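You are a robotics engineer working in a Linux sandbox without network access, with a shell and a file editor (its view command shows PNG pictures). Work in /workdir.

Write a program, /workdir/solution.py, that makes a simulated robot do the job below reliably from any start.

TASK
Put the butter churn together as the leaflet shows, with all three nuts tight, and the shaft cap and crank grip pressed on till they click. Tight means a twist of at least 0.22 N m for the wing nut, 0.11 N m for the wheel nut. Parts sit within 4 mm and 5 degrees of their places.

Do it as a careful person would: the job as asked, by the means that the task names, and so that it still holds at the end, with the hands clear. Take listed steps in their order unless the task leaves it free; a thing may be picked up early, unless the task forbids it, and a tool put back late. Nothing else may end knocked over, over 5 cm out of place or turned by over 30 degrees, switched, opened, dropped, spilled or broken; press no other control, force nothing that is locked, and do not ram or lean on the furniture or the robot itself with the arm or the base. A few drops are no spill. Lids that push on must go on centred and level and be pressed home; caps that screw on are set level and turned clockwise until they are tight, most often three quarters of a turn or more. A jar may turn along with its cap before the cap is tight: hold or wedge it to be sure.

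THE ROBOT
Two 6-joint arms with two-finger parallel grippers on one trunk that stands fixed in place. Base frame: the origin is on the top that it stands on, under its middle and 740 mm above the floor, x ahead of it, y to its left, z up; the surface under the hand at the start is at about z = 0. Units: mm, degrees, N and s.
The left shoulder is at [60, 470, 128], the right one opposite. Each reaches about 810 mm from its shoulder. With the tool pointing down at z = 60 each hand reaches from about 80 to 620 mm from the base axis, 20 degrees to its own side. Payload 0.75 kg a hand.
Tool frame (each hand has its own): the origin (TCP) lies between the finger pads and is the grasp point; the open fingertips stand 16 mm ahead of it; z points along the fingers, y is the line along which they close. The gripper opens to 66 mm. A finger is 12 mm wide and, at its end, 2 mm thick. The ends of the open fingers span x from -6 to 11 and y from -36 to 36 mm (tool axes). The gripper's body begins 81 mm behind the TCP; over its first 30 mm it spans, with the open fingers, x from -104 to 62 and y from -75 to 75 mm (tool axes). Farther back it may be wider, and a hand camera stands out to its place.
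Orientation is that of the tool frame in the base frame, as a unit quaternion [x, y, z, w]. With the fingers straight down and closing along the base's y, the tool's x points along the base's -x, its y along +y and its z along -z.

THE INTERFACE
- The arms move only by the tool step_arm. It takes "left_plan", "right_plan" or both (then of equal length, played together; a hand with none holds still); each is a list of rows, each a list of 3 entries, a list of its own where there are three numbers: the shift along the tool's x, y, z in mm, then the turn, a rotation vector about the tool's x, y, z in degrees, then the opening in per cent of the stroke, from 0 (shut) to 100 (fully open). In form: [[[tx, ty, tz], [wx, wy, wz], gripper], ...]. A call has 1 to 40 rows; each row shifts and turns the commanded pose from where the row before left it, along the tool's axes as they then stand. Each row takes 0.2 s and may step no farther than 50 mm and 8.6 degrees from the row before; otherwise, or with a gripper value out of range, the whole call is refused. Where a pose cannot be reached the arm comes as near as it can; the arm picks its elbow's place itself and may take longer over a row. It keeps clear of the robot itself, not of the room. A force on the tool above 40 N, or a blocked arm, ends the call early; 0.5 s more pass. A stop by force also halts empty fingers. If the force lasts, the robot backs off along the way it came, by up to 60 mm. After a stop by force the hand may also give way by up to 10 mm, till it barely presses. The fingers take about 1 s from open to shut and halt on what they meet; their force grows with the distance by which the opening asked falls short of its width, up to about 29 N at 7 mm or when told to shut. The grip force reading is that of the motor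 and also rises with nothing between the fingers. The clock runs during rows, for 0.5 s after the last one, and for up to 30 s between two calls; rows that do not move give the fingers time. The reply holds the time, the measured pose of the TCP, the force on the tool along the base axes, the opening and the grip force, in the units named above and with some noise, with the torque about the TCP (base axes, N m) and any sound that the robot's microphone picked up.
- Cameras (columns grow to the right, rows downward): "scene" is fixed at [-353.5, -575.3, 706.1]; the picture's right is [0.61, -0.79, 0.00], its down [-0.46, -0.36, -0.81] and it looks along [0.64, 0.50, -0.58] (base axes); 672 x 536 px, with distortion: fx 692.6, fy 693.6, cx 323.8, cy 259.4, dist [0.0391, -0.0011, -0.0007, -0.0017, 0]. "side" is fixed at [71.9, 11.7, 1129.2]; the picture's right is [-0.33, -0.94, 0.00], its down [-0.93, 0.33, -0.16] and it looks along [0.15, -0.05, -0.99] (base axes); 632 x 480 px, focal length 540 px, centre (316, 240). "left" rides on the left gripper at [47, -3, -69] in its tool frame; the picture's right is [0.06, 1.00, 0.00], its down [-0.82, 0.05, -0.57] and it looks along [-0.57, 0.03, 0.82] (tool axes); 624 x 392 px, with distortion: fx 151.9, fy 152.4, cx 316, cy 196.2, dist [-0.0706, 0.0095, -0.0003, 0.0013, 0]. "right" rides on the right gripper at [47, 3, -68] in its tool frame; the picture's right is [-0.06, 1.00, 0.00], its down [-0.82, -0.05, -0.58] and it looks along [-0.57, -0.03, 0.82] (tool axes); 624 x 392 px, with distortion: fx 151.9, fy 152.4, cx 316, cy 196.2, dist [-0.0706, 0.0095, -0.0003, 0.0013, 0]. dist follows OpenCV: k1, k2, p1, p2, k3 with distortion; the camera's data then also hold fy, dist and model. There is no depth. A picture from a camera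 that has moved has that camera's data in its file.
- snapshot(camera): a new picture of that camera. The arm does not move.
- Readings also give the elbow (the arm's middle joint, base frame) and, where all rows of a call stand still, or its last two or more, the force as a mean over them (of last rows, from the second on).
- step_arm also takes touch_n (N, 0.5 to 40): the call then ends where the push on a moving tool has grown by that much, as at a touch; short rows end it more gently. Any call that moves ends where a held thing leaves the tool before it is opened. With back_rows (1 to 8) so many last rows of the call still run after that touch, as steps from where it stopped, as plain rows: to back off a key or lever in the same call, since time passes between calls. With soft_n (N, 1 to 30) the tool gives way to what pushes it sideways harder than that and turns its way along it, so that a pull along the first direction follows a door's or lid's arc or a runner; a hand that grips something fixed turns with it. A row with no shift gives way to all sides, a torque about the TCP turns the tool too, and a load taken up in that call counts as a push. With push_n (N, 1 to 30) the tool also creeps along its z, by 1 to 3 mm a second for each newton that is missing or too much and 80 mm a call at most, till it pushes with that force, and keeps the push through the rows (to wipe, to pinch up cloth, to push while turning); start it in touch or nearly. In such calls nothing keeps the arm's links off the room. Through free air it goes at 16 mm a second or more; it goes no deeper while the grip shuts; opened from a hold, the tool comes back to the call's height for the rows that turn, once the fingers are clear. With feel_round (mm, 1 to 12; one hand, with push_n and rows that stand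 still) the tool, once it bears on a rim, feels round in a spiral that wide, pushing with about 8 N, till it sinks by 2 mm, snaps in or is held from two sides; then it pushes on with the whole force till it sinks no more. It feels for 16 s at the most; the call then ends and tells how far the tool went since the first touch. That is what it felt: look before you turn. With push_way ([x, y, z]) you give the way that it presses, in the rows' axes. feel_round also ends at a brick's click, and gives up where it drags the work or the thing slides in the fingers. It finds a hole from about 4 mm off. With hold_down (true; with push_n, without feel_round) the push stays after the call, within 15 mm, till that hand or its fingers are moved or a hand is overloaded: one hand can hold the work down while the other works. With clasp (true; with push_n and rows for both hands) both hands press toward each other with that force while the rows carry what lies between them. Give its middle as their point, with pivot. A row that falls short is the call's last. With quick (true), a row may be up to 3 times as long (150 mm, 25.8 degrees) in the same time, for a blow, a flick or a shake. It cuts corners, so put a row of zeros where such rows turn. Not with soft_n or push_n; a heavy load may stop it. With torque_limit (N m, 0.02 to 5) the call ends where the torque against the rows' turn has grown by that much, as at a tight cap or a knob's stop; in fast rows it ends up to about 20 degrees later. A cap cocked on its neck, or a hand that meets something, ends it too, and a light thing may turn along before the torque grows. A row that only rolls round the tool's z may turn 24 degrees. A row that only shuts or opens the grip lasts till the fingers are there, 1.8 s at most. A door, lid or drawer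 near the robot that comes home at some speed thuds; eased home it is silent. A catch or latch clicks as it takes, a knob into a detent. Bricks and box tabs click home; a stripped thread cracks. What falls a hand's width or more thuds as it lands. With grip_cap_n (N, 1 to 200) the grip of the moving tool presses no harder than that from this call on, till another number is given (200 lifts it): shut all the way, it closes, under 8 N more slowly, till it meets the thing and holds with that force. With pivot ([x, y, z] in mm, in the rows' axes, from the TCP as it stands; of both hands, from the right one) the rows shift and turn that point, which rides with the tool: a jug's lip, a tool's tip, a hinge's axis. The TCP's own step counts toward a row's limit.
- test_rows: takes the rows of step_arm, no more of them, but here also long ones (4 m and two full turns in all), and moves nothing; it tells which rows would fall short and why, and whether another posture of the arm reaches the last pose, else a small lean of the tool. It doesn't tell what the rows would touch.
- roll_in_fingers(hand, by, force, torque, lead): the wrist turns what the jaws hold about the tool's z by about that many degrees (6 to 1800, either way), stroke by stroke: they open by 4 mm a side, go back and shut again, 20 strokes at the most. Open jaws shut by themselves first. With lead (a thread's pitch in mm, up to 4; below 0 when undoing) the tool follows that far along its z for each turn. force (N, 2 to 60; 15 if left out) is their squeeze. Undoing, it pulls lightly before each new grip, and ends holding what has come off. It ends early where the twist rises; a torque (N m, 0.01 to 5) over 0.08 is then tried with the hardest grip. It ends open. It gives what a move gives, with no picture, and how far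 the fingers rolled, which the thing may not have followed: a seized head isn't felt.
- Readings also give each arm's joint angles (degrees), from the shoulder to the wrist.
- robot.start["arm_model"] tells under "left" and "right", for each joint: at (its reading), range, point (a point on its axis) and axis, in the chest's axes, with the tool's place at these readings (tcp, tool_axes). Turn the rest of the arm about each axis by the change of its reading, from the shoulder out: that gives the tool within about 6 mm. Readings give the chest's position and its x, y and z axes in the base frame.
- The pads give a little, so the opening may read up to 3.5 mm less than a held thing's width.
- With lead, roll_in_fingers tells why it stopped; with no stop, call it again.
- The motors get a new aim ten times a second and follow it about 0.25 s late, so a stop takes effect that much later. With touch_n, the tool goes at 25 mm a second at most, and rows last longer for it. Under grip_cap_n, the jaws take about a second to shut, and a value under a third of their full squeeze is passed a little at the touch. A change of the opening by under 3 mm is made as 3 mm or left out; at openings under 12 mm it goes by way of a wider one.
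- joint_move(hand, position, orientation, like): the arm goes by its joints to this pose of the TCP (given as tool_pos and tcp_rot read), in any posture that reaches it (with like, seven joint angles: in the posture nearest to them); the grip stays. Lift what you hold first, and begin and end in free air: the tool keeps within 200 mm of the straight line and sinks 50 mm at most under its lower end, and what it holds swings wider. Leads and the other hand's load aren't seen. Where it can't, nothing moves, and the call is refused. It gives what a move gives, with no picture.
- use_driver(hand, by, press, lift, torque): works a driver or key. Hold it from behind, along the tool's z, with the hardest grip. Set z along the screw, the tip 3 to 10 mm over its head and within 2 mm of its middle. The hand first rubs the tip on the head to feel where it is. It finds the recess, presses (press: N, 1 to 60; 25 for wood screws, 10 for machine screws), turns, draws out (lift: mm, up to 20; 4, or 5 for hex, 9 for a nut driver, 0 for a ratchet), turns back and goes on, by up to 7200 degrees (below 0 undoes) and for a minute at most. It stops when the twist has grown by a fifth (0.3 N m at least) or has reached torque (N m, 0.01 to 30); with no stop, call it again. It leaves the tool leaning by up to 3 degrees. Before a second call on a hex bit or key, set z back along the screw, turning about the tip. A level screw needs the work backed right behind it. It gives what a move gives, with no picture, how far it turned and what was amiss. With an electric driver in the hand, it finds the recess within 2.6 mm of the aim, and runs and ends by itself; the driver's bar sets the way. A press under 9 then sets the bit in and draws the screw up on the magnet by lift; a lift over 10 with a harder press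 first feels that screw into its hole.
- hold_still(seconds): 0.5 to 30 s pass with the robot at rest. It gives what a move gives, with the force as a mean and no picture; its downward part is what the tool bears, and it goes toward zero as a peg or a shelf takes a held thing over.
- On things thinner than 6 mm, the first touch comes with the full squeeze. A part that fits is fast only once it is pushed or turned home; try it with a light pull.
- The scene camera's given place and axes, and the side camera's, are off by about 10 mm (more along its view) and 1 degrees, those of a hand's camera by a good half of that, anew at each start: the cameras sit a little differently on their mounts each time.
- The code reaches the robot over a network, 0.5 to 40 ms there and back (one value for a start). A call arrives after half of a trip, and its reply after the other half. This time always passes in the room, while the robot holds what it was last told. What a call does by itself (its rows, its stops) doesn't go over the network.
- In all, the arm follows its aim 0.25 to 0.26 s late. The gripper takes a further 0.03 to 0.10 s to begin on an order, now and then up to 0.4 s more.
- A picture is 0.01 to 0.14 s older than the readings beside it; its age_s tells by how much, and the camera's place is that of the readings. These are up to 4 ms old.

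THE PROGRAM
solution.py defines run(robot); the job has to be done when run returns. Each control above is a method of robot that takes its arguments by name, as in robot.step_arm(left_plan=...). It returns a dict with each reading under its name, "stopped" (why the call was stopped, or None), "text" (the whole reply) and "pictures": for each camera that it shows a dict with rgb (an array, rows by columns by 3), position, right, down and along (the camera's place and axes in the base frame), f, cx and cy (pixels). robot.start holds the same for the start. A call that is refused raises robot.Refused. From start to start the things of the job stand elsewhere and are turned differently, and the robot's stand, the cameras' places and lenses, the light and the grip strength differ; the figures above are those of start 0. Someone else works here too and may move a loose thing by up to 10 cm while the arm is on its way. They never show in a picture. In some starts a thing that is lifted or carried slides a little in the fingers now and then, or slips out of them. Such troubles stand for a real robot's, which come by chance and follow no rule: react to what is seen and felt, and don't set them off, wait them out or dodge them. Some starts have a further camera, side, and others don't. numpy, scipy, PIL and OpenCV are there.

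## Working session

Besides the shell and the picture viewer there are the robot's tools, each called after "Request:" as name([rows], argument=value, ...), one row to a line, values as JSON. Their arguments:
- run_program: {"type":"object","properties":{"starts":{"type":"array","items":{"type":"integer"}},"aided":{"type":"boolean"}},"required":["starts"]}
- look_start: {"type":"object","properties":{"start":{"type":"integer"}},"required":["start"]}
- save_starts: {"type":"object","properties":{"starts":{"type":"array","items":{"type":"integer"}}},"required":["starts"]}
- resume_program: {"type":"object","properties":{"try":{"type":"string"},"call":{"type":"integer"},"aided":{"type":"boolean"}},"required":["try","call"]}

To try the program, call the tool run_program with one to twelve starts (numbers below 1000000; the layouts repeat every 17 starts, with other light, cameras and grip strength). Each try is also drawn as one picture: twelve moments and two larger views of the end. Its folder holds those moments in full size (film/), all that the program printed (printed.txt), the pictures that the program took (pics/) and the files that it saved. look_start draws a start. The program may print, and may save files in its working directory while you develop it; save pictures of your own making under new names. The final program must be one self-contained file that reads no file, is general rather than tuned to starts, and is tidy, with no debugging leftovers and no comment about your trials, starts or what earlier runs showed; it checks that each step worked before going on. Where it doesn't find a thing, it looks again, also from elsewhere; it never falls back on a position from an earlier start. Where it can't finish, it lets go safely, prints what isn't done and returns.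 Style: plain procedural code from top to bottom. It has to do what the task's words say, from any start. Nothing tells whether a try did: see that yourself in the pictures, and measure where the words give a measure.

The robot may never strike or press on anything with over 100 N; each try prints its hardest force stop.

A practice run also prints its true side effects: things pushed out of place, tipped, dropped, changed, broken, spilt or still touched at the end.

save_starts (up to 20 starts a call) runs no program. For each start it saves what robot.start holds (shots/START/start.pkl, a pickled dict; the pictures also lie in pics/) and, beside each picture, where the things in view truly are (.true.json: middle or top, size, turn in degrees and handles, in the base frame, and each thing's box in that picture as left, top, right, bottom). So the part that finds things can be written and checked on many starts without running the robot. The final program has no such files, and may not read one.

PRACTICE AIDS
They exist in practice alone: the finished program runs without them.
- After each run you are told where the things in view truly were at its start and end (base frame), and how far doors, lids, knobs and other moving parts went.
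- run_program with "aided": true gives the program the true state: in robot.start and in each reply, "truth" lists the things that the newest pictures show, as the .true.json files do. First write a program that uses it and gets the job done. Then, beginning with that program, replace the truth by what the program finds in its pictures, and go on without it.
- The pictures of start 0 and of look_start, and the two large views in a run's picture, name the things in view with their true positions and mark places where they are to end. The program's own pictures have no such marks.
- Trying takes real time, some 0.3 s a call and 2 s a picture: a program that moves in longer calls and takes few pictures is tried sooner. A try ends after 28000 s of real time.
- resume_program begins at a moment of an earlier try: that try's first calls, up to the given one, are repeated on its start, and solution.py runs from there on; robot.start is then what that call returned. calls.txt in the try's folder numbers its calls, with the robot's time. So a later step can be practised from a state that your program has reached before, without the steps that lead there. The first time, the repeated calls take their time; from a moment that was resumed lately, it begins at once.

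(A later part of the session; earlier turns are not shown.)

```bash
cd /workdir; cat src/i_screw.py src/j_survey.py src/k_find.py
```

```text
# ---------------------------------------------------------------- screwing and pressing

# For each nut: the thread's pitch, and the twist in N m, beyond the wrist's own friction, at which it is left.
THREADS = {"wing nut": (1.25, 0.45), "wheel nut": (1.0, 0.2)}


def wind(arm, nut, angle, pitch, pace, **options):
    """Takes the hand clockwise round the nut's axis, pace degrees a row, sinking by pitch a turn; gives the angle made."""
    count, roll = int(abs(angle) / pace) + 1, arm.q[5]
    joints = np.array([joints_for(arm, *holding_pose(nut.grasp, sunk(nut, pitch * a / 360), rot_z(-a) @ nut.axes))
                       for a in np.linspace(0, angle, count + 1)])
    joints[:, 5] = np.unwrap(joints[:, 5], period=360)
    stopped = drive(arm, arm.aim + joints[1:] - joints[0], still=1, **options)
    return arm.q[5] - roll, stopped


def sunk(nut, by):
    return at_height(nut.p, max(nut.p[2] - by, nut.floor))


def turn_nut(arm, nut, angle, pace, **options):
    pitch = THREADS[nut.name][0]
    made, stopped = wind(arm, nut, angle, pitch, pace, **options)
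    nut.p, nut.axes = sunk(nut, pitch * made / 360), rot_z(-made) @ nut.axes
    return made, stopped


def holds_nut(arm, nut):
    return nut.grasp.width - 6 < arm.opening < nut.grasp.width + 3


def close_on_nut(arm, nut):
    """Lines the open fingers up with a nut on its thread, by sight, and shuts them on it."""
    for _ in range(3):
        nut.p, nut.axes, support = fit([look(arm)], nut.shape, nut.p, nut.axes, [2, 2, 0.2, 0, 0, nut.shape.period / 3])
        nut.p = sunk(nut, 0)
        edge_up(arm, *holding_pose(nut.grasp, nut.p, nut.axes))
        set_fingers(arm, 0)
        note('afresh', arm.opening, '%.1f' % arm.q[5], (nut.p - arm.p) @ arm.axes, '%.2f' % support, nut.p, seen(nut.name))
        if holds_nut(arm, nut):
            return
        set_fingers(arm, 2 * nut.shape.radius + 7)
    leave_nut(arm, nut)
    nut.found = nut.fitted
    raise Trouble("the %s is not on its thread" % nut.name)


def grip_afresh(arm, nut):
    relax(arm)
    set_fingers(arm, 2 * nut.shape.radius + 7)
    back = (arm.q[5] + 150) // nut.shape.period * nut.shape.period
    wind(arm, nut, -back, 0, 7)
    nut.axes = rot_z(back) @ nut.axes
    close_on_nut(arm, nut)


def twist(arm):
    return world.reply[arm.name + "_moment"][2]


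def screw(arm, nut, most):
    """Turns a nut on by so many degrees at most, in small steps once it drags; tells whether it has become tight."""
    tight = THREADS[nut.name][1]
    total, idle, dragging = 0, [0.14], 0
    while total < most - 10:
        if arm.q[5] > (160 if dragging else 110) or not holds_nut(arm, nut):
            grip_afresh(arm, nut)
        if dragging:
            total += max(turn_nut(arm, nut, 4, 4)[0], 1)
            dragging = 15 if twist(arm) > np.median(idle) + 0.1 else dragging - 1
            note('  ', twist(arm), arm.opening)
            if twist(arm) > np.median(idle) + tight and holds_nut(arm, nut):
                return True
            continue
        pace = 7 if nut.p[2] > nut.floor + 2 else 4.8
        made, stopped = turn_nut(arm, nut, min(150 - arm.q[5], most - total), pace, torque_limit=0.5 * tight)
        total += max(made, 10)
        note('stroke %.0f' % total, bool(stopped), twist(arm))
        if stopped or twist(arm) > np.median(idle) + 0.1:
            dragging = 15
        else:
            idle.append(twist(arm))
    return False


def reach_for_nut(nut):
    """Shuts the fingers of a hand on a nut that is on its thread; gives the arm."""
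    choices = [(arm is not world.worker, joints_for(arm, grasp.p, grasp.axes)[5], arm, grasp)
               for arm in world.arms for grasp in ranked_grasps(arm, nut, [0])]
    if not choices:
        raise Trouble("the %s cannot be reached" % nut.name)
    _, _, arm, nut.grasp = min(choices, key=lambda choice: choice[:2])
    make_way(arm)
    set_fingers(arm, 2 * nut.shape.radius + 7)
    travel(arm, nut.grasp.p + 30 * UP, nut.grasp.axes)
    move_to(arm, nut.grasp.p, nut.grasp.axes, 8)
    close_on_nut(arm, nut)
    return arm


def leave_nut(arm, nut):
    relax(arm)
    set_fingers(arm, 2 * nut.shape.radius + 7)
    move_to(arm, arm.p + 40 * UP)


def poise(at, opening, yaws):
    """The handiest arm and pose with the fingertips at a point of the churn."""
    balls = things()
    poses = [(arm, at - axes @ [PAD, 0, 16], axes, pitch) for arm in world.arms for pitch in (0, 10, 20) for yaw in yaws
             for axes in [facing(yaw, pitch)]]
    costs = [strain_of_pose(arm, p + 14 * UP, axes, 14, opening, balls, -5) for arm, p, axes, _ in poses]
    costs = [(cost + 2 * pitch + 20 * (arm is not world.worker) + 0.1 * norm(rot_vector(axes @ arm.axes.T)), n)
             for n, (cost, (arm, _, axes, pitch)) in enumerate(zip(costs, poses)) if cost is not None]
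    if not costs:
        raise Trouble("the top of the churn cannot be reached")
    arm, p, axes, _ = poses[min(costs)[1]]
    make_way(arm)
    set_fingers(arm, opening)
    travel(arm, p + 22 * UP, axes)
    return arm, p, axes


def press(part, force):
    """Presses down on a part's top with the shut fingertips, harder and harder up to a force, till it clicks."""
    top, clicks = part.p + part.axes[:, 2] * (part.shape.height - 10), world.clicks
    arm, p, axes = poise(top, 0, range(0, 360, 15))
    settle(arm, p + 7 * UP, axes, 0.8, back=10, tries=4)
    shift(arm, -8 * UP)
    for _ in range(force // 2):
        more = strain(arm, -np.clip(0.7 * (force - norm(arm.force)), -3, 4) * UP, top)
        if world.clicks > clicks or arm.p[2] < p[2] - 12 or drive(arm, [arm.aim + more], still=2):
            break
        note('press', arm.p - p, arm.force, world.clicks)
    relax(arm)
    move_to(arm, p + 25 * UP, axes, 8)


def rock_wheel(wheel):
    """Nudges the crank pin to and fro, so that the wheel's teeth drop in between the pinion's."""
    pin = wheel.p + wheel.axes @ [CRANK, 0, 19]
    out = bearing(pin - wheel.p)
    arm, p, axes = poise(pin, 14, (out, out + 180))
    settle(arm, p + 14 * UP, axes, 1.0, back=10, tries=3)
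    shift(arm, p - arm.p)
    for side in (1, -1, 0):
        move_to(arm, p + polar(13 * side, out + 90), axes, 1.5)
    move_to(arm, p + 25 * UP, axes, 8)


# ---------------------------------------------------------------- the first look round

HIGH = 350
# Poses of the hand: bearing and distance from the shoulder, height, yaw, pitch and roll.
MAIN_POSES = ((0, 280, 230, 60, 0, 0), (0, 480, 230, 0, 20, 0), (-15, 400, 260, -90, 0, 15), (-20, 520, 225, 40, 25, 0),
              (-30, 300, 225, -40, -12, 0), (-40, 450, 240, 90, 0, -15), (-45, 540, 225, -20, 15, 10), (-55, 330, 260, 20, 10, 18),
              (-62, 500, 225, -80, 5, 0), (-70, 540, 230, 60, 12, -12), (-80, 380, 225, 110, 0, 0), (-90, 280, 240, -30, 15, -15))
BACK_POSES = ((-105, 360, 230, 20, 15, 0), (-120, 420, 230, -40, 20, 0), (-130, 300, 240, 30, 10, 0), (-150, 300, 230, 70, 15, 0))
LEAFLET_POSES = ((-62, 400, HIGH, 50, 10), (-33, 390, HIGH, -3, 32))
LEAFLET_LEAN, LEAFLET_WIDTH, LEAFLET_HEIGHT = 0.5, 430, 280


def survey_pose(arm, out, radius, z, yaw=0, pitch=0, roll=0):
    """A pose given for the left arm, by its bearing and distance from the shoulder; mirrored for the right one."""
    side = np.sign(arm.shoulder[1])
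    axes = rot_z(side * out) @ rot_y(-pitch) @ rot_x(side * roll) @ facing(side * yaw)
    return at_height(arm.shoulder + polar(radius, side * out), z), axes


def rise(arm):
    """Lifts the hand straight up over everything, leaning it outward where the reach ends."""
    path, out = [], bearing(arm.p - arm.shoulder)
    for z in np.linspace(arm.p[2], max(HIGH, arm.p[2]), 8)[1:]:
        for pitch in range(0, 60, 2):
            axes = rot_z(out) @ rot_y(-pitch) @ rot_z(-out) @ arm.axes
            if within_reach(arm, at_height(arm.p, z), axes, 590):
                path.append(joints_for(arm, at_height(arm.p, z), axes))
                break
    follow(arm, path)


def go_high(arm, p, axes):
    goal = joints_for(arm, p, axes)
    path = np.linspace(arm.q, goal, int(abs(goal - arm.q).max() / 10) + 2)[1:]
    if follow(arm, [(raised(arm, q, HIGH) or [q])[-1] for q in path], 45):
        raise Trouble(world.reply["stopped"])


def track_corners(first, second):
    """Rays to the corners that two pictures from nearly the same place share."""
    one, two = (cv2.cvtColor(view.rgb, cv2.COLOR_RGB2GRAY) for view in (first, second))
    corners = cv2.goodFeaturesToTrack(one, 900, 0.01, 4)
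    there, found, _ = cv2.calcOpticalFlowPyrLK(one, two, corners, None, winSize=(13, 13), maxLevel=3)
    back = cv2.calcOpticalFlowPyrLK(two, one, there, None, winSize=(13, 13), maxLevel=3)[0]
    good = (found[:, 0] > 0) & (norm(back - corners)[:, 0] < 0.7)
    return (first, camera_rays(first, corners[good])), (second, camera_rays(second, there[good]))


def leaflet_tracks(arm):
    """Corners seen in pairs of pictures from high up."""
    tracks = []
    for out, *rest in LEAFLET_POSES:
        pair = []
        for step in (0, 4.5):
            go_high(arm, *survey_pose(arm, out + step, *rest))
            pair.append(look(arm))
        tracks.append(track_corners(*pair))
    go_high(arm, *survey_pose(arm, 0, 250, HIGH))
    return tracks


def triangulate(one, two):
    (first, a), (second, b) = one, two
    a, b = a @ first.frame.T, b @ second.frame.T
    across = np.cross(a, b)
    size = np.maximum(norm(across), 1e-6)
    depth = (np.cross(second.eye - first.eye, b) * across).sum(1) / size ** 2
    good = (depth > 60) & (abs(across @ (second.eye - first.eye)) / size < 0.01 * depth)
    return (first.eye + a * depth[:, None])[good]


def find_leaflet(tracks, slack):
    """Finds the leaning sheet among the corners that stand above the table, and marks it and its stand as obstacles."""
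    points = np.vstack([triangulate(*track) for track in tracks])
    points = points[(points[:, 2] > 40) & (points[:, 2] < LEAFLET_HEIGHT + slack) & (norm(points[:, :2] - [300, 0]) < 600)]
    best = np.zeros(0, int), 0, 0
    for yaw in range(-100, 101):
        offsets = points @ polar(1, yaw, -LEAFLET_LEAN)
        counts = (abs(offsets - offsets[:, None]) < slack).sum(1)
        if len(points) and counts.max() > len(best[0]):
            near = np.flatnonzero(abs(offsets - offsets[counts.argmax()]) < slack)
            best = near, yaw, np.median(offsets[near])
    near, yaw, offset = best
    if len(near) < 40:
        raise Trouble("the leaflet's stand is not found")
    along = points[near] @ polar(1, yaw + 90)
    middle = np.percentile(along[abs(along - np.median(along)) < LEAFLET_WIDTH * 0.8], [1.5, 98.5]).mean()
    side = LEAFLET_WIDTH / 2 - 10
    balls = [rod((22 + LEAFLET_LEAN * z, -side, z), (22 + LEAFLET_LEAN * z, side, z), 20, 28) for z in range(0, LEAFLET_HEIGHT, 25)]
    balls += [rod((150, y, 0), (150, y, 250), 20, 40) for y in (-150, 150)] + [rod((x, -side, -10), (x, side, -10), 20, 50) for x in (70, 120, 170)]
    world.leaflet_balls = moved(np.vstack(balls), rot_z(yaw) @ [offset, middle, 0], rot_z(yaw)) + [0, 0, 0, 2 * slack - 12]
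    note('leaflet', len(points), len(near), yaw, offset, middle)


def survey_views(arm, poses, margin):
    """Pictures from these poses, or from as much above them as the obstacles ask for."""
    views = []
    for pose in poses:
        low = joints_for(arm, *survey_pose(arm, *pose))
        for q in [low] + raised(arm, low, HIGH):
            path = (within_reach(arm, *true_pose(arm, q), 599) and clearance(arm, q, obstacles(arm)) > margin
                    and route(arm, arm.q, q, margin))
            if path:
                if follow(arm, path, 45):
                    raise Trouble(world.reply["stopped"])
                views.append(look(arm))
                find_table(views[-1])
                break
    return views


# ---------------------------------------------------------------- finding the parts

# The range of each part's colour against the table's, in logarithms: lightness, red over green, green over blue.
BRASS = (-0.95, 0.1), (0.1, 0.35), (0.4, 1.1)
PALE_WOOD = (-0.35, 0.2), (0.1, 0.25), (0.19, 0.38)
COLOURS = {
    "base": ((-0.5, -0.1), (-0.26, -0.13), (0.03, 0.14)),
    "lid": PALE_WOOD,
    "seal": ((-0.6, -0.1), (0.4, 0.9), (0.22, 0.55)),
    "wheel": ((-0.8, -0.1), (0.55, 1.4), (-0.05, 0.16)),
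    "jar": ((-0.2, 0.0), (-0.12, -0.04), (-0.01, 0.03)),
    "paddle": ((-1.1, 0.1), (0.1, 0.27), (0.2, 0.45)),
    "holder": PALE_WOOD,
    "grip": ((-1.3, -0.4), (0.12, 0.4), (0.02, 0.18)),
    "cork": ((-0.4, 0.15), (0.15, 0.28), (0.26, 0.42)),
    "pinion": BRASS,
    "wing nut": BRASS,
    "spacer": ((-1.5, -0.4), (-0.05, 0.04), (-0.06, 0.04)),
    "cap": ((0.14, 0.7), (-0.04, 0.04), (-0.04, 0.04)),
    "wheel nut": ((-0.7, 0.5), (-0.04, 0.04), (-0.05, 0.04)),
}
BARE_TABLE = (-0.06, 0.06), (-0.02, 0.02), (-0.02, 0.02)
SHADED_TABLE = (-0.3, 0.12), (-0.03, 0.03), (-0.03, 0.03)


def rests(part):
    """The ways in which a part may rest: its axes and the height of its origin."""
    ways = [(np.eye(3), 0)]
    if part.name in ("wing nut", "grip") or part.dropped and part.name in LYING:
        ways.append(LYING[part.name])
    if part.dropped and part.name == "wing nut":
        ways.append((rot_x(124), 12.7))
    if part.dropped and part.name in ("cork", "pinion", "wheel nut"):
        ways.append((rot_x(180), part.shape.height - 10))
    return ways


def open_pixels(view):
    """The pixels of a view that neither the hand nor the jar hides."""
    mask, jar = np.zeros(view.rgb.shape[:2], np.uint8), named("jar")
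    mask[2:175, 2:-2] = 1
    if jar.found:
        rims = project(view, moved(jar.shape.balls, jar.p, jar.axes)[:, :3])
        cv2.fillPoly(mask, [cv2.convexHull(rims.astype(np.int32))], 0)
    return mask


def top_view(views):
    """The table as seen from above, in colours against the table's own: the median of the five best views of each cell."""
    grid = MAP + np.float32([0, 0, 7])
    layers, weights = np.full((5,) + MAP.shape, np.inf, np.float32), np.zeros((5,) + MAP.shape[:2], np.float32)
    for view in views:
        pixels, distance = project(view, grid), norm(grid - view.eye)
        shown = sample(open_pixels(view), pixels) * (distance < 1.9 * view.eye[2])
        tones = np.log(view.rgb.astype(np.float32) + 6) - np.float32(view.table_light + view.table_hue)
        weight = shown * view.eye[2] ** 2 / distance ** 4
        better = weight > weights.min(0)
        cells = (weights.argmin(0)[better], *np.nonzero(better))
        layers[cells], weights[cells] = sample(tones, pixels)[better], weight[better]
    count = (weights > 0).sum(0)
    tones = np.take_along_axis(np.sort(layers, 0), ((count - 1).clip(0) // 2)[None, ..., None], 0)[0]
    tones[count == 0] = -3
    light = tones.mean(2)
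    grey = np.float32((abs(tones - light[..., None]).max(2) < 0.04) & (abs(light) < 0.6))
    around = masked_blur(light, grey, 10)
    around = masked_blur(light, grey * (abs(light - around) < 0.1), 8)
    return np.dstack([light - around, tones[..., 0] - tones[..., 1], tones[..., 1] - tones[..., 2]])


def likeness(top, colour):
    """How well each cell of the top view agrees with a range of colours, from 0 to 1."""
    low, high = np.float32(colour).T
    slack = np.float32([0.03, 0.006, 0.006]) + 0.12 * np.minimum(abs(low), abs(high))
    return np.exp(-0.5 * ((np.maximum(np.maximum(low - top, top - high), 0) / slack) ** 2).sum(2))


def silhouette(shape, p, axes, half):
    """The cells round the origin that a part covers."""
    marks = np.arange(-3 * half - 1, 3 * half + 2) * CELL / 3
    points = np.stack(np.meshgrid(marks, marks, [2.0, 7.0, 12.0], indexing="ij"), -1)
    covered = inside(shape, (points.reshape(-1, 3) - p) @ axes).reshape(points.shape[:3]).any(2)
    return cv2.resize(np.float32(covered), (2 * half + 1,) * 2, interpolation=cv2.INTER_AREA)


def free_cells():
    """The cells of the map that no known thing covers."""
    free = np.ones(MAP.shape[:2], np.float32)
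    feet = [hoop(105, 0, 8, arm.shoulder[:2]) for arm in world.arms] + [hoop(60, 0, 8, (-10, 0)), world.leaflet_balls]
    for balls in feet + [footprint(part) for part in world.parts if part.found]:
        outline = cv2.convexHull(np.round(map_pixels(balls)).astype(np.int32))
        cv2.fillPoly(free, [outline], 0)
        cv2.polylines(free, [outline], True, 0, 5)
    return free


def candidates(part, axes, z, top, count):
    """The likeliest poses in the top view of a part that rests in this way, each with its score."""
    shape = world.shapes.get(part.name + " from afar", part.shape)
    p = at_height(-axes[:, 2] * (shape.height - 10) / 2, z)
    half = int(max(shape.radius, 25) / CELL) + 12
    body = silhouette(shape, p, axes, half)
    away = ndimage.distance_transform_edt(body < 0.3) * CELL - {"jar": 14, "paddle": 7}.get(part.name, 0)
    rim = np.float32((away > 3) & (away < 11))
    like = likeness(top, COLOURS[part.name]) * (1 - likeness(top, BARE_TABLE)) * free_cells()
    unlike = np.maximum(like, 0.6 * (1 - likeness(top, SHADED_TABLE)))
    period = 360 if abs(axes[2, 2]) < 0.9 else shape.period * (shape.radius > 44 or part.name == "wing nut")
    yaws, scores = np.arange(0, max(period, 1), 6 if shape.radius > 60 else 15), []
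    for yaw in yaws:
        turn = cv2.getRotationMatrix2D((half, half), float(yaw), 1)
        within, around = (cv2.warpAffine(k, turn, k.shape) / k.sum() for k in (body, rim))
        scores.append(cv2.filter2D(like, -1, within) - cv2.filter2D(unlike, -1, around))
    score, found = np.max(scores, 0), []
    while len(found) < count and score.max() > 0.05:
        cell = np.unravel_index(score.argmax(), score.shape)
        turn = rot_z(yaws[np.argmax([s[cell] for s in scores])])
        found.append(Record(name=part.name, shape=shape, p=MAP[cell] + turn @ p, axes=turn @ axes, score=score[cell]))
        score[norm(MAP - MAP[cell]) < max(1.2 * shape.radius, 22)] = -1
    return found


def nearest_views(views, p, count):
    """The views that show a point of the table best."""
    shown = [view for view in views for u, v in [project(view, p)] if 20 < u < view.rgb.shape[1] - 20 and 15 < v < 170]
    return sorted(shown, key=lambda view: norm(view.eye - p))[:count]


def refit_either_way(part, views, spread):
    """Fits a part as it is taken to lie and, where that may be mistaken, also turned about."""
    turns = range(0, 360, 30) if part.name == "wheel" else (0, 180) if part.name == "lid" or abs(part.axes[2, 2]) < 0.9 else (0,)
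    guesses = [Record(**{**vars(part), "p": middle(part) + rot_z(turn) @ (part.p - middle(part)),
                         "axes": rot_z(turn) @ part.axes, "stands_for": part}) for turn in turns]
    supports = [refit(guess, views, spread) for guess in guesses]
    best = guesses[int(np.argmax(supports))]
    part.p, part.axes = best.p, best.axes
    return max(supports)


def find_parts(views, wanted):
    """Finds parts by their colour and outline from above, and proves each by its edges in the views."""
    for part in wanted:
        part.found = False
    if named("shaft").in_holder:
        named("shaft").found = named("holder").found
    top = top_view(views)
    for part in wanted:
        guesses, proven = [guess for rest in rests(part) for guess in candidates(part, *rest, top, 8)], []
        for guess in sorted(guesses, key=lambda guess: -guess.score)[:3 if part.shape.radius > 50 else 8]:
            near = nearest_views(views, middle(guess), 6)
            guess.support = refit_either_way(guess, near, {"jar": 8, "paddle": 9, "wheel nut": 14}.get(part.name, 4))
            merit = guess.score + 2.5 * guess.support - 0.4 * sum(norm(guess.p - p) < 15 for p in part.looked_at)
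            note('guess', part.name, guess.p, '%.2f %.2f' % (guess.score, guess.support), len(near))
            if guess.support > 0.2 and sample(free_cells(), map_pixels(middle(guess))) > 0.5:
                proven.append((merit, len(proven), guess))
                if merit > 1.8:
                    break
        if proven:
            guess = max(proven)[2]
            part.p, part.axes, part.support, part.found = guess.p, guess.axes, guess.support, True
        if proven and part.name == "jar":
            top = top_view(views)
        if proven and part.name == "holder" and named("shaft").in_holder:
            named("shaft").p, named("shaft").found = part.p + 4 * UP, True


def search(wanted):
    """Looks for parts again: first round the place where they were, then all over the table from new places."""
    for turn, count in ((0, 6), (5, 32), (-5, 32)):
        poses = [(arm, (out + turn, radius, z, yaw + 5 * turn, pitch, roll))
                 for arm in world.arms for out, radius, z, yaw, pitch, roll in MAIN_POSES + BACK_POSES]
        nearness = [min(norm((survey_pose(arm, *pose)[0] - part.p)[:2]) for part in wanted) for arm, pose in poses]
        poses = [poses[n] for n in sorted(np.argsort(nearness)[:count])]
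        views = []
        for arm in world.arms:
            if any(owner is arm for owner, _ in poses):
                make_way(arm)
                views += survey_views(arm, [pose for owner, pose in poses if owner is arm], 20)
        find_parts(views, wanted)
        wanted = [part for part in wanted if not part.found]
        if not wanted:
            return
    raise Missing("the %s is not to be found" % wanted[0].name)


def survey():
    """Finds the leaflet's stand, calibrates both arms and finds all parts."""
    for arm in world.arms:
        arm.errors = np.zeros(17)
        reset_aim(arm)
        rise(arm)
    for arm in world.arms:
        go_high(arm, *survey_pose(arm, 0, 250, HIGH))
    tracks = [track for arm in world.arms for track in leaflet_tracks(arm)]
    find_leaflet(tracks, 25)
    views = []
    for arm in world.arms:
        views += survey_views(arm, MAIN_POSES, 20) + survey_views(arm, BACK_POSES, 30)
        park(arm)
    gap = calibrate(views, ((16, 1), (10, 2), (4, 4)))
    note('calibrated', len(views), gap)
    if gap > 3:
        raise Trouble("the arms cannot be calibrated")
    for track in tracks:
        for view, _ in track:
            place_camera(view)
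    find_leaflet(tracks, 7)
    wanted = [part for part in world.parts if part.name in COLOURS]
    find_parts(views, wanted)
    if not all(part.found for part in wanted):
        search([part for part in wanted if not part.found])
    for part in wanted:
        if not is_seen(part, part.support - 0.05):
            examine(part)
    corners = [part.p for part in world.parts] + [arm.shoulder for arm in world.arms]
    world.table = cv2.convexHull(np.float32(corners)[:, :2].copy())


def stands_in_holder(shaft):
    """Fits the holder to pictures from close by, and the shaft in it; tells whether the shaft is there."""
    holder = named("holder")
    for _ in range(3):
        shaft.p, shaft.axes, shaft.found, shaft.in_holder = holder.p + 4 * UP, rot_z(bearing(shaft.axes[:, 0])), True, True
        arm = nearest_arm(holder.p)
        make_way(arm)
        views = look_round(arm, holder.p + 100 * UP, 145, (30, 45), (-40, 40))
        if is_seen(holder, refit(holder, views, 3)):
            shaft.p, shaft.axes, support = fit(views, shaft.shape, holder.p + 4 * UP, shaft.axes, [1, 1, 0, 1, 1, 30])
            note('examine shaft', len(views), shaft.p, '%.2f' % support, seen('shaft'))
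            shaft.found = shaft.in_holder = is_seen(shaft, support)
            return shaft.found
        holder.looked_at.append(holder.p)
        search([holder])
    raise Trouble("the shaft's holder cannot be made out")


def examine(part):
    """Fits a loose part to pictures from close by; searches for it where it is gone."""
    where = part.p
    if part.name == "shaft" and (part.in_holder or not part.found):
        if stands_in_holder(part):
            return
        part.p, part.dropped = where, True
    for _ in range(3):
        if not part.found:
            search([part])
        arm = nearest_arm(part.p)
        make_way(arm)
        views = look_round(arm, middle(part), 92 + 0.8 * part.shape.radius + 0.6 * part.shape.height, (55, 68, 42), (-35, 35))
        support = fit_closely(part, views)
        note('examine', part.name, len(views), part.p, part.axes[:, 2], bearing(part.axes[:, 0]), '%.2f' % support, seen(part.name))
        if is_seen(part, support):
            if part.name == "pinion" and upright(part):
                find_square(part, views + look_round(arm, part.p + 16 * UP, 78, (70, 60), (-45, 45)))
            return
        part.found = False
        part.looked_at.append(part.p)
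    raise Trouble("the %s cannot be made out" % part.name)


def fit_closely(part, views):
    """Fits a resting part by its plain shape, in each way that it may have come to rest, then by its teeth if it has any."""
    plain = world.shapes.get(part.name + " from afar", world.shapes[part.name])
    guesses = [Record(**{**vars(part), "shape": plain, "stands_for": part})]
    for axes, z in rests(part) if part.dropped else ():
        for yaw in (0, 45, 90, 135) if abs(axes[2, 2]) < 0.9 else (bearing(part.axes[:, 0]),):
            p = at_height(middle(part) - rot_z(yaw) @ axes[:, 2] * (plain.height - 10) / 2, z)
            guesses.append(Record(**{**vars(guesses[0]), "p": p, "axes": rot_z(yaw) @ axes}))
    supports = [refit_either_way(guess, views, 6 if part.dropped else 3.5) for guess in guesses]
    best, support = guesses[int(np.argmax(supports))], max(supports)
    part.p, part.axes, part.shape = best.p, best.axes, world.shapes[part.name] if upright(best) else plain
    if part.shape is not plain:
        spread = [2.5, 2.5, 0, 0, 0, 4] if part.name == "wheel" else [1, 1, 0, 0, 0, 15]
        part.p, part.axes, fine = fit(views, part.shape, part.p, part.axes, spread, neighbours(part))
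        support = max(support, fine)
    if part.name == "wheel":
        find_pin(part, views)
    note('closely', np.array(supports), support)
    return support


def find_pin(wheel, views):
    """Turns the wheel's model on by whole teeth till its crank pin agrees with the views."""
    turns = [rot_z(11.25 * k) @ wheel.axes for k in range(-16, 16)]
    supports = [fit(views, world.shapes["crank pin"], wheel.p, axes, [0.3, 0.3, 0, 0, 0, 0.5], search=False)[2] for axes in turns]
    note('pin', np.argmax(supports) - 16, np.sort(supports)[-3:])
    wheel.axes = turns[int(np.argmax(supports))]


def find_square(pinion, views):
    """Turns the pinion's model on by whole teeth till its square hole agrees with the views."""
    pinion.p, pinion.axes, _ = fit(views, pinion.shape, pinion.p, pinion.axes, [0.7, 0.7, 0.5, 0, 0, 4], neighbours(pinion))
    turns = [rot_z(36 * k) @ pinion.axes for k in range(5)]
    supports = [fit(views, world.shapes["pinion's hole"], pinion.p, axes, [0.2, 0.2, 0.2, 0, 0, 0.3], search=False)[2] for axes in turns]
    pinion.axes = turns[int(np.argmax(supports))]
    note('square', len(views), np.array(supports), bearing(pinion.axes[:, 0]), seen('pinion'))
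```

```bash
cd /workdir; cat src/l_base.py src/m_steps.py dev/log.py dev/n.sh dev/slips.sh dev/ed.py
```

```text
# ---------------------------------------------------------------- making room, and drawing the base within reach

WORK_REACH = 465, 500, 515  # how far from a shoulder the hand can stand upright over the shaft, the axle and a stud
TRAIL = 110  # the base swings in behind the stud that it is drawn by, like a trailer of this length


def overreach(p, axes, arm):
    """By how much a base with this pose stands too far from an arm."""
    axle = p + AXLE * np.sign(axes[0, 1]) * axes[:, 1]
    stud = p + STUD * np.sign(axes[:, 0] @ (p - arm.shoulder)) * axes[:, 0]
    return (norm((np.array([p, axle, stud]) - arm.shoulder)[:, :2]) - WORK_REACH).max()


def drawn(p, axes, arm, length):
    """The poses (place, axes, stud) through which the base goes while its nearer stud is drawn toward a shoulder."""
    side = np.sign(axes[:, 0] @ (arm.shoulder - p))
    stud, poses = p + side * STUD * axes[:, 0], []
    way = polar(1, bearing(arm.shoulder - stud))
    for _ in range(int(length / 10)):
        axes = rot_z(10 / TRAIL * np.cross(side * axes[:, 0], way)[2] / DEG) @ axes
        stud = stud + 10 * way
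        poses.append((stud - side * STUD * axes[:, 0], axes, stud))
    return poses


def in_the_way(base, poses):
    """The things that the base, or the hand on its stud, would come too near on this way, and by how much."""
    others = [(part, footprint(part)) for part in world.parts if part.found and part is not base and part.name != "shaft"]
    others.append((None, np.vstack([TRUNK[TRUNK[:, 2] < 150], world.leaflet_balls[world.leaflet_balls[:, 2] < 60]]) * [1, 1, 0, 1]))
    near = []
    for part, balls in others:
        gaps = np.array([(box_gap((balls[:, :3] - p) @ axes, (-95, -65, -99), (95, 65, 99)) - balls[:, 3]).min()
                         for p, axes, _ in [(base.p, base.axes, None)] + poses])
        lack = (np.minimum(gaps[0] - 1, 10 + 0.5 * np.arange(len(gaps))) - gaps).max()
        if part and part.name == "holder":
            lack = max([lack] + [60 - norm(stud - part.p) for _, _, stud in poses])
        if lack > 0:
            near.append((part, lack))
    return near


def shaft_pitch(p):
    """How far the hand that takes the shaft must lean to bring it over this place."""
    arm = nearest_arm(named("shaft").p)
    out = bearing(p - arm.shoulder)
    return next((pitch for pitch in range(0, 45, 5) if within_reach(arm, at_height(p, 280), facing(out, pitch), 594)), 200)


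def plan_drawing(base):
    """The arm that is to work on the churn, the next pull (arm, length), the base's way, and the parts in that way."""
    plans = []
    for worker, helper in (world.arms, world.arms[::-1]):
        for first in (0, 30, 60, 90, 120):
            poses = drawn(base.p, base.axes, helper, first)
            p, axes = poses[-1][:2] if poses else (base.p, base.axes)
            if first or overreach(p, axes, worker) > 10:
                onward = drawn(p, axes, worker, 400)
                poses += onward[:1 + sum(overreach(*pose[:2], worker) > 0 for pose in onward)]
            near = in_the_way(base, poses)
            cost = sum(1 + 0.5 * lack if part is None or part.name == "holder" else 1.5 if part.name == "jar" else 1 for part, lack in near)
            cost += len(poses) / 15 + 0.7 * (first > 0) + shaft_pitch(poses[-1][0] if poses else p) / 14
            cost -= 0.5 * (worker is world.worker)
            plans.append((cost, len(plans), worker, (helper, first) if first else (worker, 10 * len(poses)), poses,
                          [part for part, _ in near if part and part.name != "holder"]))
    note('plans', [(plan[2].name, round(plan[0], 1), plan[3][1], len(plan[4]), [part.name for part in plan[5]]) for plan in sorted(plans)[:4]])
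    return min(plans)[2:]


def pull_base(arm, base, length):
    """Draws the base toward the arm's shoulder by its nearer stud."""
    stud = min((base.p + base.axes @ [side * STUD, 0, 85] for side in (1, -1)), key=lambda p: norm(p - arm.shoulder))
    out, balls = bearing(stud - arm.shoulder), things(but=base)
    poses = [(strain_of_pose(arm, stud - PAD * axes[:, 0], axes, 100, 30, balls, 5), pitch, turn, axes)
             for pitch in range(0, 45, 10) for turn in range(-90, 91, 30) for axes in [facing(out + turn, pitch)]]
    poses = [(cost + 0.5 * pitch + 0.1 * abs(turn), turn, pitch, axes) for cost, pitch, turn, axes in poses if cost is not None]
    if not poses:
        raise Trouble("the base cannot be taken hold of")
    axes = min(poses)[3]
    grip = stud - PAD * axes[:, 0]
    make_way(arm)
    set_fingers(arm, 30)
    travel(arm, grip + 100 * UP, axes)
    if refit(base, [look(arm)], 2) < 0.25:
        raise Trouble("the base is not where it was")
    settle(arm, grip + 90 * UP, axes, 1.5, tries=2)
    move_to(arm, grip)
    set_fingers(arm, 0)
    start, poses = arm.p, drawn(base.p, base.axes, arm, length + 40)
    for _ in range(length // 15 + 4 if arm.opening > 2 else 0):
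        left = length - norm((arm.p - start)[:2])
        if left < 5 or shift(arm, polar(-min(left, 25), out) + (start[2] - arm.p[2]) * UP, step=5):
            break
        note('pull', arm.p - start, arm.force)
    relax(arm)
    set_fingers(arm, 30)
    base.p, base.axes, _ = poses[np.clip(int(norm((arm.p - start)[:2]) / 10 - 0.5), 0, len(poses) - 1)]
    move_to(arm, arm.p + 95 * UP)
    views = look_round(arm, base.p + 30 * UP, 260, (60, 72), (0,))
    expected = base.p, bearing(base.axes[:, 0])
    base.found = refit(base, views, 9) > 0.3
    note('pulled', base.found, base.p - expected[0], bearing(base.axes[:, 0]) - expected[1], seen('base'))


def place_base():
    """Draws the base to where one arm can work on it from above, clearing its way first."""
    base = named("base")
    for _ in range(16):
        examine(base)
        world.worker, (arm, length), poses, blocking = plan_drawing(base)
        if not poses:
            return
        way = [np.array([np.r_[p + axes @ [x, 0, 0], 85] for p, axes, _ in poses for x in (-45, 45)] + [np.r_[poses[-1][0], 135]])]
        while blocking:
            cleared = next((part for part in blocking if clear_away(part, way)), None)
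            if cleared is None:
                break
            blocking = [part for part in blocking if part is not cleared]
        pull_base(arm, base, length if length < 110 else 80)
    raise Trouble("the base cannot be brought within reach")


def clear_round_churn():
    """Moves away the parts that no hand could get at once the churn stands."""
    base = named("base")
    stand_ins = [Record(**{**vars(named(name)), "p": base.p + z * UP, "axes": rot_z(lid_yaw()), "found": True})
                 for name, z in (("jar", 10), ("lid", 125))]
    stand_ins.append(Record(**{**vars(named("wheel")), "p": stand_ins[1].p + stand_ins[1].axes @ [0, AXLE, 26]}))
    for part in sorted(world.parts, key=lambda part: -norm(part.p - base.p)):
        if part.name in GRIPS and part.name not in ("jar", "shaft") and norm(part.p - base.p) < 220:
            others = [other for other in world.parts if other.name in ("base", "holder") or other is part]
            everything, world.parts = world.parts, others + stand_ins
            cramped = not can_be_taken(part)
            world.parts = everything
            if cramped:
                note('cramped', part.name)
                clear_away(part, [np.array([np.r_[base.p, 140]])])


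# ---------------------------------------------------------------- the steps of the leaflet

ORDER = ("jar", "shaft", "paddle", "paddle", "seal", "lid", "wing nut", "wing nut", "cork", "pinion", "cap", "spacer",
         "wheel", "wheel nut", "grip")
URGES = {"cap": 2, "grip": 2, "wheel": 3, "wing nut": 9, "wheel nut": 9}


def follow_shaft(views):
    """Brings the shaft's lean and turn up to date. The lid holds it upright; a paddle shows its turn best."""
    shaft, lid, paddle = named("shaft"), named("lid"), named("paddle")
    if lid.fitted:
        shaft.p, yaw = at_height(lid.p, shaft.p[2]), bearing(shaft.axes[:, 0])
        _, axes, support = fit(views, world.shapes["shaft's top"], shaft.p, rot_z(yaw), [0.6, 0.6, 0, 0, 0, 40])
        turn = wrap(bearing(axes[:, 0]) - yaw, 90) * (support > 0.25)
        shaft.axes = rot_z(yaw + (turn if abs(turn) > 14 else 0.4 * turn))
    else:
        shaft.p, shaft.axes, support = fit(views, shaft.shape, shaft.p, shaft.axes,
                                           [0.7, 0.7, 0, 0.7, 0.7, 2 if paddle.fitted else 30], neighbours(shaft))
    note('shaft', shaft.p - named("base").p, shaft.axes[:, 2], bearing(shaft.axes[:, 0]), '%.2f' % support, seen('shaft'))


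def look_at_churn(part):
    """Looks at the churn round a part's place and brings the poses of all fitted parts up to date; gives the views."""
    base, shaft, lid, pinion, wheel = (named(name) for name in ("base", "shaft", "lid", "pinion", "wheel"))
    arm = world.worker
    make_way(arm)
    if part.name == "jar":
        views = look_round(arm, base.p + 60 * UP, 200, (52, 65), (-45, 45))
    else:
        target = at_height((base.p + seat_of(part).p) / 2, 160 if lid.fitted else 130)
        views = look_round(arm, target, 105 if lid.fitted else 120, (32, 45), (-70, 0, 70))
    host = lid if lid.fitted else base
    p, axes = host.p, host.axes
    support = refit(host, views, 3)
    if support < 0.3:
        support = refit(host, views, 10)
    note('churn', host.name, len(views), host.p - p, rot_vector(host.axes @ axes.T)[2], '%.2f' % support)
    if support < 0.25:
        host.p, host.axes = p, axes
        if not named("jar").fitted:
            place_base()
        raise Trouble("the churn is not where it was")
    for other in world.parts:
        if other.fitted and other is not host:
            other.p, other.axes = host.p + host.axes @ axes.T @ (other.p - p), host.axes @ axes.T @ other.axes
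    if shaft.fitted and norm((pinion.p - base.p)[:2]) > 30:
        follow_shaft(views)
    if pinion.fitted and not wheel.fitted:
        _, pinion.axes, support = fit(views, pinion.shape, pinion.p, pinion.axes, [0.7, 0.7, 0, 0, 0, 14], neighbours(pinion))
        note('pinion', bearing(pinion.axes[:, 0]), '%.2f' % support, seen('pinion'))
    if wheel.fitted and norm((named("grip").p - base.p)[:2]) > 90:
        _, wheel.axes, support = fit(views, wheel.shape, wheel.p, wheel.axes, [0.7, 0.7, 0, 0, 0, 5], neighbours(wheel))
        find_pin(wheel, views)
        note('wheel', bearing(wheel.axes[:, 0]), '%.2f' % support, seen('wheel'))
    return views


def is_seated(part):
    """Looks at a part that was let go on the churn; tells whether it sits in its place, and keeps its pose if not."""
    let_go_at = part.p[2]
    views = look_at_churn(part)
    seat = seat_of(part)
    shape = world.shapes["wheel nut from afar"] if part.name == "wheel nut" else part.shape
    yaw, above = bearing(part.axes[:, 0]), max(let_go_at - seat.p[2], 6)
    turn = {"lid": 2, "wheel": 6, "paddle": 14, "pinion": 14, "shaft": 30, "wing nut": 45}.get(part.name, 0)
    others = neighbours(Record(p=seat.p, stands_for=part))
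    home = fit(views, shape, seat.p, rot_z(yaw), [1.5, 1.5, 0.7, 1, 1, turn], others)
    high = fit(views, shape, seat.p + (above / 2 + 2) * UP, rot_z(yaw), [2, 2, above / 3, 4, 4, turn], others)
    part.p, part.axes, support = high if high[2] > home[2] + 0.04 else home
    off, tilt = part.p - seat.p, np.arccos(min(part.axes[2, 2], 1)) / DEG
    note('seated?', part.name, 'home', home[0] - seat.p, '%.2f' % home[2], 'high', high[0] - seat.p, '%.2f' % high[2], 'tilt %.1f' % tilt, seen(part.name))
    part.found = is_seen(part, support)
    if not part.found:
        part.p, part.dropped = at_height(seat.p, let_go_at), True
        return False
    seated = norm(off[:2]) < 3.5 and off[2] < 2.2 and tilt < 4
    if seated:
        part.p = at_height(part.p, seat.p[2])
    if seated and part.name != "shaft":
        part.axes = rot_z(bearing(part.axes[:, 0]))
    if seated and part.name == "paddle":
        shaft = named("shaft")
        shaft.axes = rot_z(wrap(bearing(part.axes[:, 0]) - bearing(shaft.axes[:, 0]), 90)) @ shaft.axes
    return seated


def tighten(nut, arm=None):
    arm, world.churn_seen = arm or reach_for_nut(nut), False
    tight = screw(arm, nut, 360 * (nut.p[2] - nut.floor + 3) / THREADS[nut.name][0])
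    leave_nut(arm, nut)
    if not tight:
        raise Trouble("the %s does not become tight" % nut.name)


def tighten_first_nut():
    if not world.churn_seen:
        look_at_churn(named("wing nut"))
    tighten(named("wing nut"))


def screw_on(arm, nut, seat):
    """Screws a nut down that is held on its thread. The first wing nut stops short, so that it does not lever the lid up."""
    nut.p, nut.axes, nut.floor = at_height(nut.p, min(nut.p[2], seat.p[2] + 7)), rot_z(bearing(nut.axes[:, 0])), seat.p[2]
    arm = arm or reach_for_nut(nut)
    arm.held = None
    if nut.name == "wing nut" and nut.slot == 0:
        screw(arm, nut, 360 * max(nut.p[2] - nut.floor - 0.4, 0.5) / THREADS[nut.name][0])
        leave_nut(arm, nut)
    else:
        tighten(nut, arm)


def is_started(part, seat):
    """Whether a part is on its stud, axle or shaft, or in its hole, already."""
    return part.found and upright(part) and norm((part.p - seat.p)[:2]) < 4 and seat.p[2] - 3 < part.p[2] < seat.mouth[2] + 1


def fit_part(part):
    """One try at a step of the leaflet. A part that is half way on is urged on a few times, and then taken off again."""
    arm = next((arm for arm in world.arms if arm.held is part), None)
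    if not part.found and norm((part.p - named("base").p)[:2]) < 130 and part.p[2] > 15:
        is_seated(part)
    elif not (world.churn_seen or arm):
        look_at_churn(part)
    seat, world.churn_seen = seat_of(part), False
    if arm or not is_started(part, seat):
        arm, part.urged, part.clicks = arm or fetch(part, seat), 0, world.clicks
        put_on(arm, part, seat)
        if part.name not in NUTS:
            let_go(arm)
    elif part.urged < URGES.get(part.name, 1):
        part.urged += 1
    else:
        fetch(part, seat)
        raise Trouble("the %s has to be put on anew" % part.name)
    if part.name in NUTS:
        screw_on(arm, part, seat)
    elif part.name in ("cork", "cap", "grip"):
        part.p, part.axes = at_height(part.p, max(part.p[2], seat.p[2])), np.eye(3)
        if part.name == "cork" or world.clicks == part.clicks:
            press(part, 22 if part.name == "cork" else 35)
    elif part.name == "wheel" and not arm:
        rock_wheel(part)
    if not is_seated(part):
        raise Trouble("the %s does not sit in its place" % part.name)
    if part.name in ("cap", "grip") and world.clicks == part.clicks:
        raise Trouble("the %s has not clicked" % part.name)
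    part.fitted = world.churn_seen = True


def empty_hands():
    """Sets down what a hand still holds, but for the shaft, which cannot stand; lifts fingers that have shut on nothing."""
    for arm in world.arms:
        if arm.held and arm.held.name != "shaft":
            put_back(arm)
        elif arm.grip == 0 and not arm.held:
            follow(arm, raised(arm, arm.q, arm.p[2] + 40), 10)
            arm.grip = 20


def keep_trying(action, *arguments):
    """Does a step, and starts it again from where things are when something goes amiss."""
    lost = 0
    for world.setbacks in range(12):
        try:
            empty_hands()
            return action(*arguments)
        except Trouble as trouble:
            note('TROUBLE', trouble)
            lost += isinstance(trouble, Missing)
            if world.setbacks == 11 or lost == 2:
                raise
            print("Trying again:", trouble)


def make_parts():
    world.shapes, world.worker, world.churn_seen = make_shapes(), None, False
    world.parts = [Record(name=name, slot=slot, shape=world.shapes[name], p=np.zeros(3), axes=np.eye(3), found=False,
                          fitted=False, dropped=False, looked_at=[], urged=0, clicks=0, in_holder=name == "shaft")
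                   for name in list(COLOURS) + ["shaft"] for slot in range(max(ORDER.count(name), 1))]


def prepare():
    place_base()
    clear_round_churn()
    named("base").fitted = True


def steps():
    """The job as a list of what is to be done: its name, the function and its arguments."""
    todo = [("finding the parts", survey), ("placing the base", prepare)]
    for n, name in enumerate(ORDER):
        part = named(name, ORDER[:n].count(name))
        todo.append(("the " + name, fit_part, part))
        if name == "wing nut" and part.slot == 1:
            todo.append(("tightening the first wing nut", tighten_first_nut))
    return todo
import pickle,time as _time,zlib,base64,traceback
LOG=[]; CALLS=[0]; SNAPS=[0]; T0=_time.time()
np.set_printoptions(precision=2,suppress=True,linewidth=200)
class Spy:
    def __init__(s,r): s.r=r; s.start=r.start; s.Refused=r.Refused
    def __getattr__(s,n):
        f=getattr(s.r,n)
        def g(**k):
            CALLS[0]+=1; SNAPS[0]+=n=='snapshot'; return f(**k)
        return g
def keep(tag,**k):
    k['tag']=tag; k['call']=CALLS[0]; k['reply']={a:b for a,b in world.reply.items() if a!='pictures'}; LOG.append(k)
def packview(v):
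    d={a:(b.name if a=='arm' else b) for a,b in vars(v).items() if a in('arm','q','matrix','dist','opening')}
    d['snap']=getattr(v,'snap',None); d['errors']=v.arm.errors.copy(); return d
def keepview(tag,v,**k): keep(tag,view=packview(v),errors=v.arm.errors.copy(),**k)
def dump(): pickle.dump(dict(log=LOG,snaps=SNAPS[0],arms=[{k:v for k,v in vars(a).items() if k!='held'} for a in world.arms]),open('log.pkl','wb'))
def checkpoint(tag):
    shapes=[(p,p.shape) for p in world.parts]
    for p in world.parts: p.shape=None
    d={k:v for k,v in vars(world).items() if k not in('robot','shapes','views')}; d['reply']={a:b for a,b in world.reply.items() if a!='pictures'}
    pickle.dump((CALLS[0],d),open('cp_%s.pkl'%tag,'wb'))
    for p,s in shapes: p.shape=s
    note('[cp %s call %d clock %.0f real %.0f]'%(tag,CALLS[0],world.reply['clock'],_time.time()-T0))
def restore(robot):
    CALLS[0],d=pickle.loads(zlib.decompress(base64.b64decode(STATE))); vars(world).update(d); world.robot=Spy(robot)
    world.shapes=make_shapes(); world.views=[]
    for p in world.parts: p.shape=world.shapes[p.name]
NAMES={'churn base':'base','churn jar':'jar','churn shaft':'shaft','churn paddle':'paddle','seal ring':'seal','churn lid':'lid','small pinion':'pinion','spacer bush':'spacer','crank wheel':'wheel','cork stopper':'cork','wing nut':'wing nut','shaft cap':'cap','wheel nut':'wheel nut','crank grip':'grip'}
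def truth(name=None):
    out=[]
    for c in ('side',):
        try: out+=[t for t in world.robot.snapshot(camera=c).get('truth') or [] if t not in out]
        except Exception: pass
    return [(NAMES.get(t['name']),t['centre'],t['yaw'],t['tilt'],t['foot_top_z']) for t in out if name is None or NAMES.get(t['name'])==name]
def truth_parts():
    world.shapes=make_shapes(); world.parts=[]
    for t in world.robot.start['truth']:
        if t['name'] not in NAMES: continue
        n=NAMES[t['name']]; c=np.array(t['centre'],float); A=rot_z(t['yaw']); p=at_height(c,4 if n=='shaft' else 0)
        if n=='wing nut': A=A@rot_x(90); p=c-A@[0,0,10]
        if n=='grip': A=A@rot_z(180)@rot_y(86); p=c-A@[0,0,24]
        if n=='lid': p=p-A@[0,3.5,0]
        world.parts.append(Record(name=n,found=True,p=p,axes=A,shape=world.shapes[n]))
        if n=='shaft': world.parts.append(Record(name='holder',found=True,p=at_height(p,0),axes=np.eye(3),shape=world.shapes['holder']))
    x0=[p for p in world.parts if p.name=='shaft'][0].p[0]+110
    world.leaflet_balls=np.vstack([rod((x0+0.5*z+10,-220,z),(x0+0.5*z+10,280,z),20) for z in range(0,301,25)])
def P(name,k=0): return [p for p in world.parts if p.name==name][k]
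def dev_calibrate():
    L,R=world.arms; rng=np.random.default_rng(0); V=[]
    park=lambda a:travel(a,at_height(a.shoulder+polar(250,0),260),facing(0))
    for a in world.arms: reset_aim(a)
    park(R)
    for a in world.arms:
        s=1 if a is L else -1
        for k in range(16):
            for _ in range(200):
                az=-s*rng.uniform(-5,75); p=at_height(a.shoulder+polar(rng.uniform(260,520),az),rng.uniform(130,260))
                ax=rot_z(az)@rot_x(rng.uniform(-20,20)*(k%3==0))@rot_z(-az)@facing(az*.5+rng.uniform(-90,90),rng.uniform(-15,15)*(k%2))
                if within_reach(a,p,ax) and clearance(a,joints_for(a,p,ax),obstacles(a))>35: break
            travel(a,p,ax); v=look(a); find_table(v); V.append(v); keepview('cal',v,aim=a.aim)
        park(a)
    print(calibrate(V,((16,1),(10,2),(4,4))),L.errors,R.errors)

_look=look
TRUTH={}
def look(arm):
    r=world.robot.snapshot(camera=arm.name); v=make_view(arm,r["pictures"][arm.name]); v.snap=SNAPS[0]
    new={}
    for t in r.get('truth') or []: new.setdefault(NAMES.get(t['name']),[]).append(t)
    for k,ts in new.items(): TRUTH[k]=(SNAPS[0],ts)
    return v
def seen(name):
    if name not in TRUTH: return '<no truth>'
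    n,ts=TRUTH[name]; out=[]; b=TRUTH.get('base',(0,[None]))[1][0]
    for t in ts:
        c=np.array(t['centre'],float); rel=b and name!='base' and t['foot_top_z'][0]>8
        if rel: c=(c-b['centre'])@rot_z(b['yaw'])
        out.append('%s(%.0f,%.0f) z%s y%s t%s'%('rel' if rel else 'at',c[0],c[1],t['foot_top_z'][0],t['yaw'],t['tilt']))
    return '<%s%s>'%('; '.join(out),'' if n==SNAPS[0] else ' old%d'%(SNAPS[0]-n))
_find_parts=find_parts
def find_parts(views,wanted):
    for v in views: keepview('find',v)
    return _find_parts(views,wanted)
_fit=fit
def fit(views,shape,p,axes,spread,others=(),pivot=None,basis=np.eye(3),search=True):
    r=_fit(views,shape,p,axes,spread,others,pivot,basis,search)
    LOG.append(dict(tag='fit',call=CALLS[0],name=[k for k,s in world.shapes.items() if s is shape][0],views=[packview(v) for v in views],p0=p,axes0=axes,spread=spread,pivot=pivot,basis=basis,others=[(o.name,o.p,o.axes) for o in others],out=r))
    if VERBOSE: print('   fit#%d %s n%d'%(sum(e['tag']=='fit' for e in LOG)-1,LOG[-1]['name'],len(views)),r[0],'d',r[0]-p,rot_vector(r[1]@axes.T),'s %.2f'%r[2])
    return r
VERBOSE=False
NOTES=open('notes.txt','w')
def note(*a): print('%d|%d'%(CALLS[0],SNAPS[0]),*[round(float(x),2) if isinstance(x,(float,np.floating)) else x for x in a],file=NOTES,flush=True)
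def M(arm): return np.array(world.reply[arm.name+'_moment'])
def heard(): return [l for l in world.reply['text'].split('\n') if any(w in l.lower() for w in('sound','hear','click','crack','microph'))]
_restore=restore
def restore(robot):
    _restore(robot)
    vars(world).setdefault('dice',np.random.default_rng(0)); vars(world).setdefault('setbacks',0)
    for a in world.arms: vars(a).setdefault('rows',np.inf)
    if not hasattr(world.arms[0],'level'):
        for a in world.arms: a.settled=(np.zeros(6),np.zeros(6))
    for p in world.parts:
        for k,v in dict(urged=0,clicks=0,dropped=False).items(): vars(p).setdefault(k,v)
_take_readings=take_readings
def take_readings(reply):
    _take_readings(reply)
    for l in reply['text'].split('\n'):
        if l.startswith('heard'): note('HEARD',l)
#!/bin/bash
# n.sh run from-regex count [exclude]
awk "/$2/,0" /workdir/runs/$1/notes.txt | grep "^[0-9]*|" | grep -v "    sink\|    settle\|travelled\|guess\|pull \|stroke\|afresh\|plain, fine${4:+\\|$4}" | cut -c1-${W:-175} | head -$3
#!/bin/bash
for d in /workdir/runs/$1*; do echo "$(basename $d): $(grep -h 'TROUBLE' $d/notes.txt | sed 's/^[0-9|]* TROUBLE the //; s/ of the fingers//; s/fingers have not got hold of the/no-hold/' | cut -c1-40 | uniq -c | awk '{n=$1; $1=""; printf "%s%s;", $0, (n>1?" x" n:"")}' | cut -c1-${W:-400}) => $(tail -1 $d/printed.txt | cut -c1-60)"; done
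def sub(f,a,b):
    f='/workdir/src/'+f+'.py'; s=open(f).read(); assert s.count(a)==1,(f,s.count(a),a); open(f,'w').write(s.replace(a,b))
def setdef(f,name,text):
    "replace a top-level def"
    import re
    f='/workdir/src/'+f+'.py'; s=open(f).read()
    m=re.search(r'^def %s\(.*?(?=^\S|\Z)'%name,s,re.S|re.M) ; assert m,(f,name)
    m2=re.compile(r'^def %s\(.*?\n(?=\n\n\S|\n*\Z)'%name,re.S|re.M).search(s); assert m2
    open(f,'w').write(s[:m2.start()]+(text.strip('\n')+'\n' if text else '')+(s[m2.end():] if text else s[m2.end():].lstrip('\n')))
```

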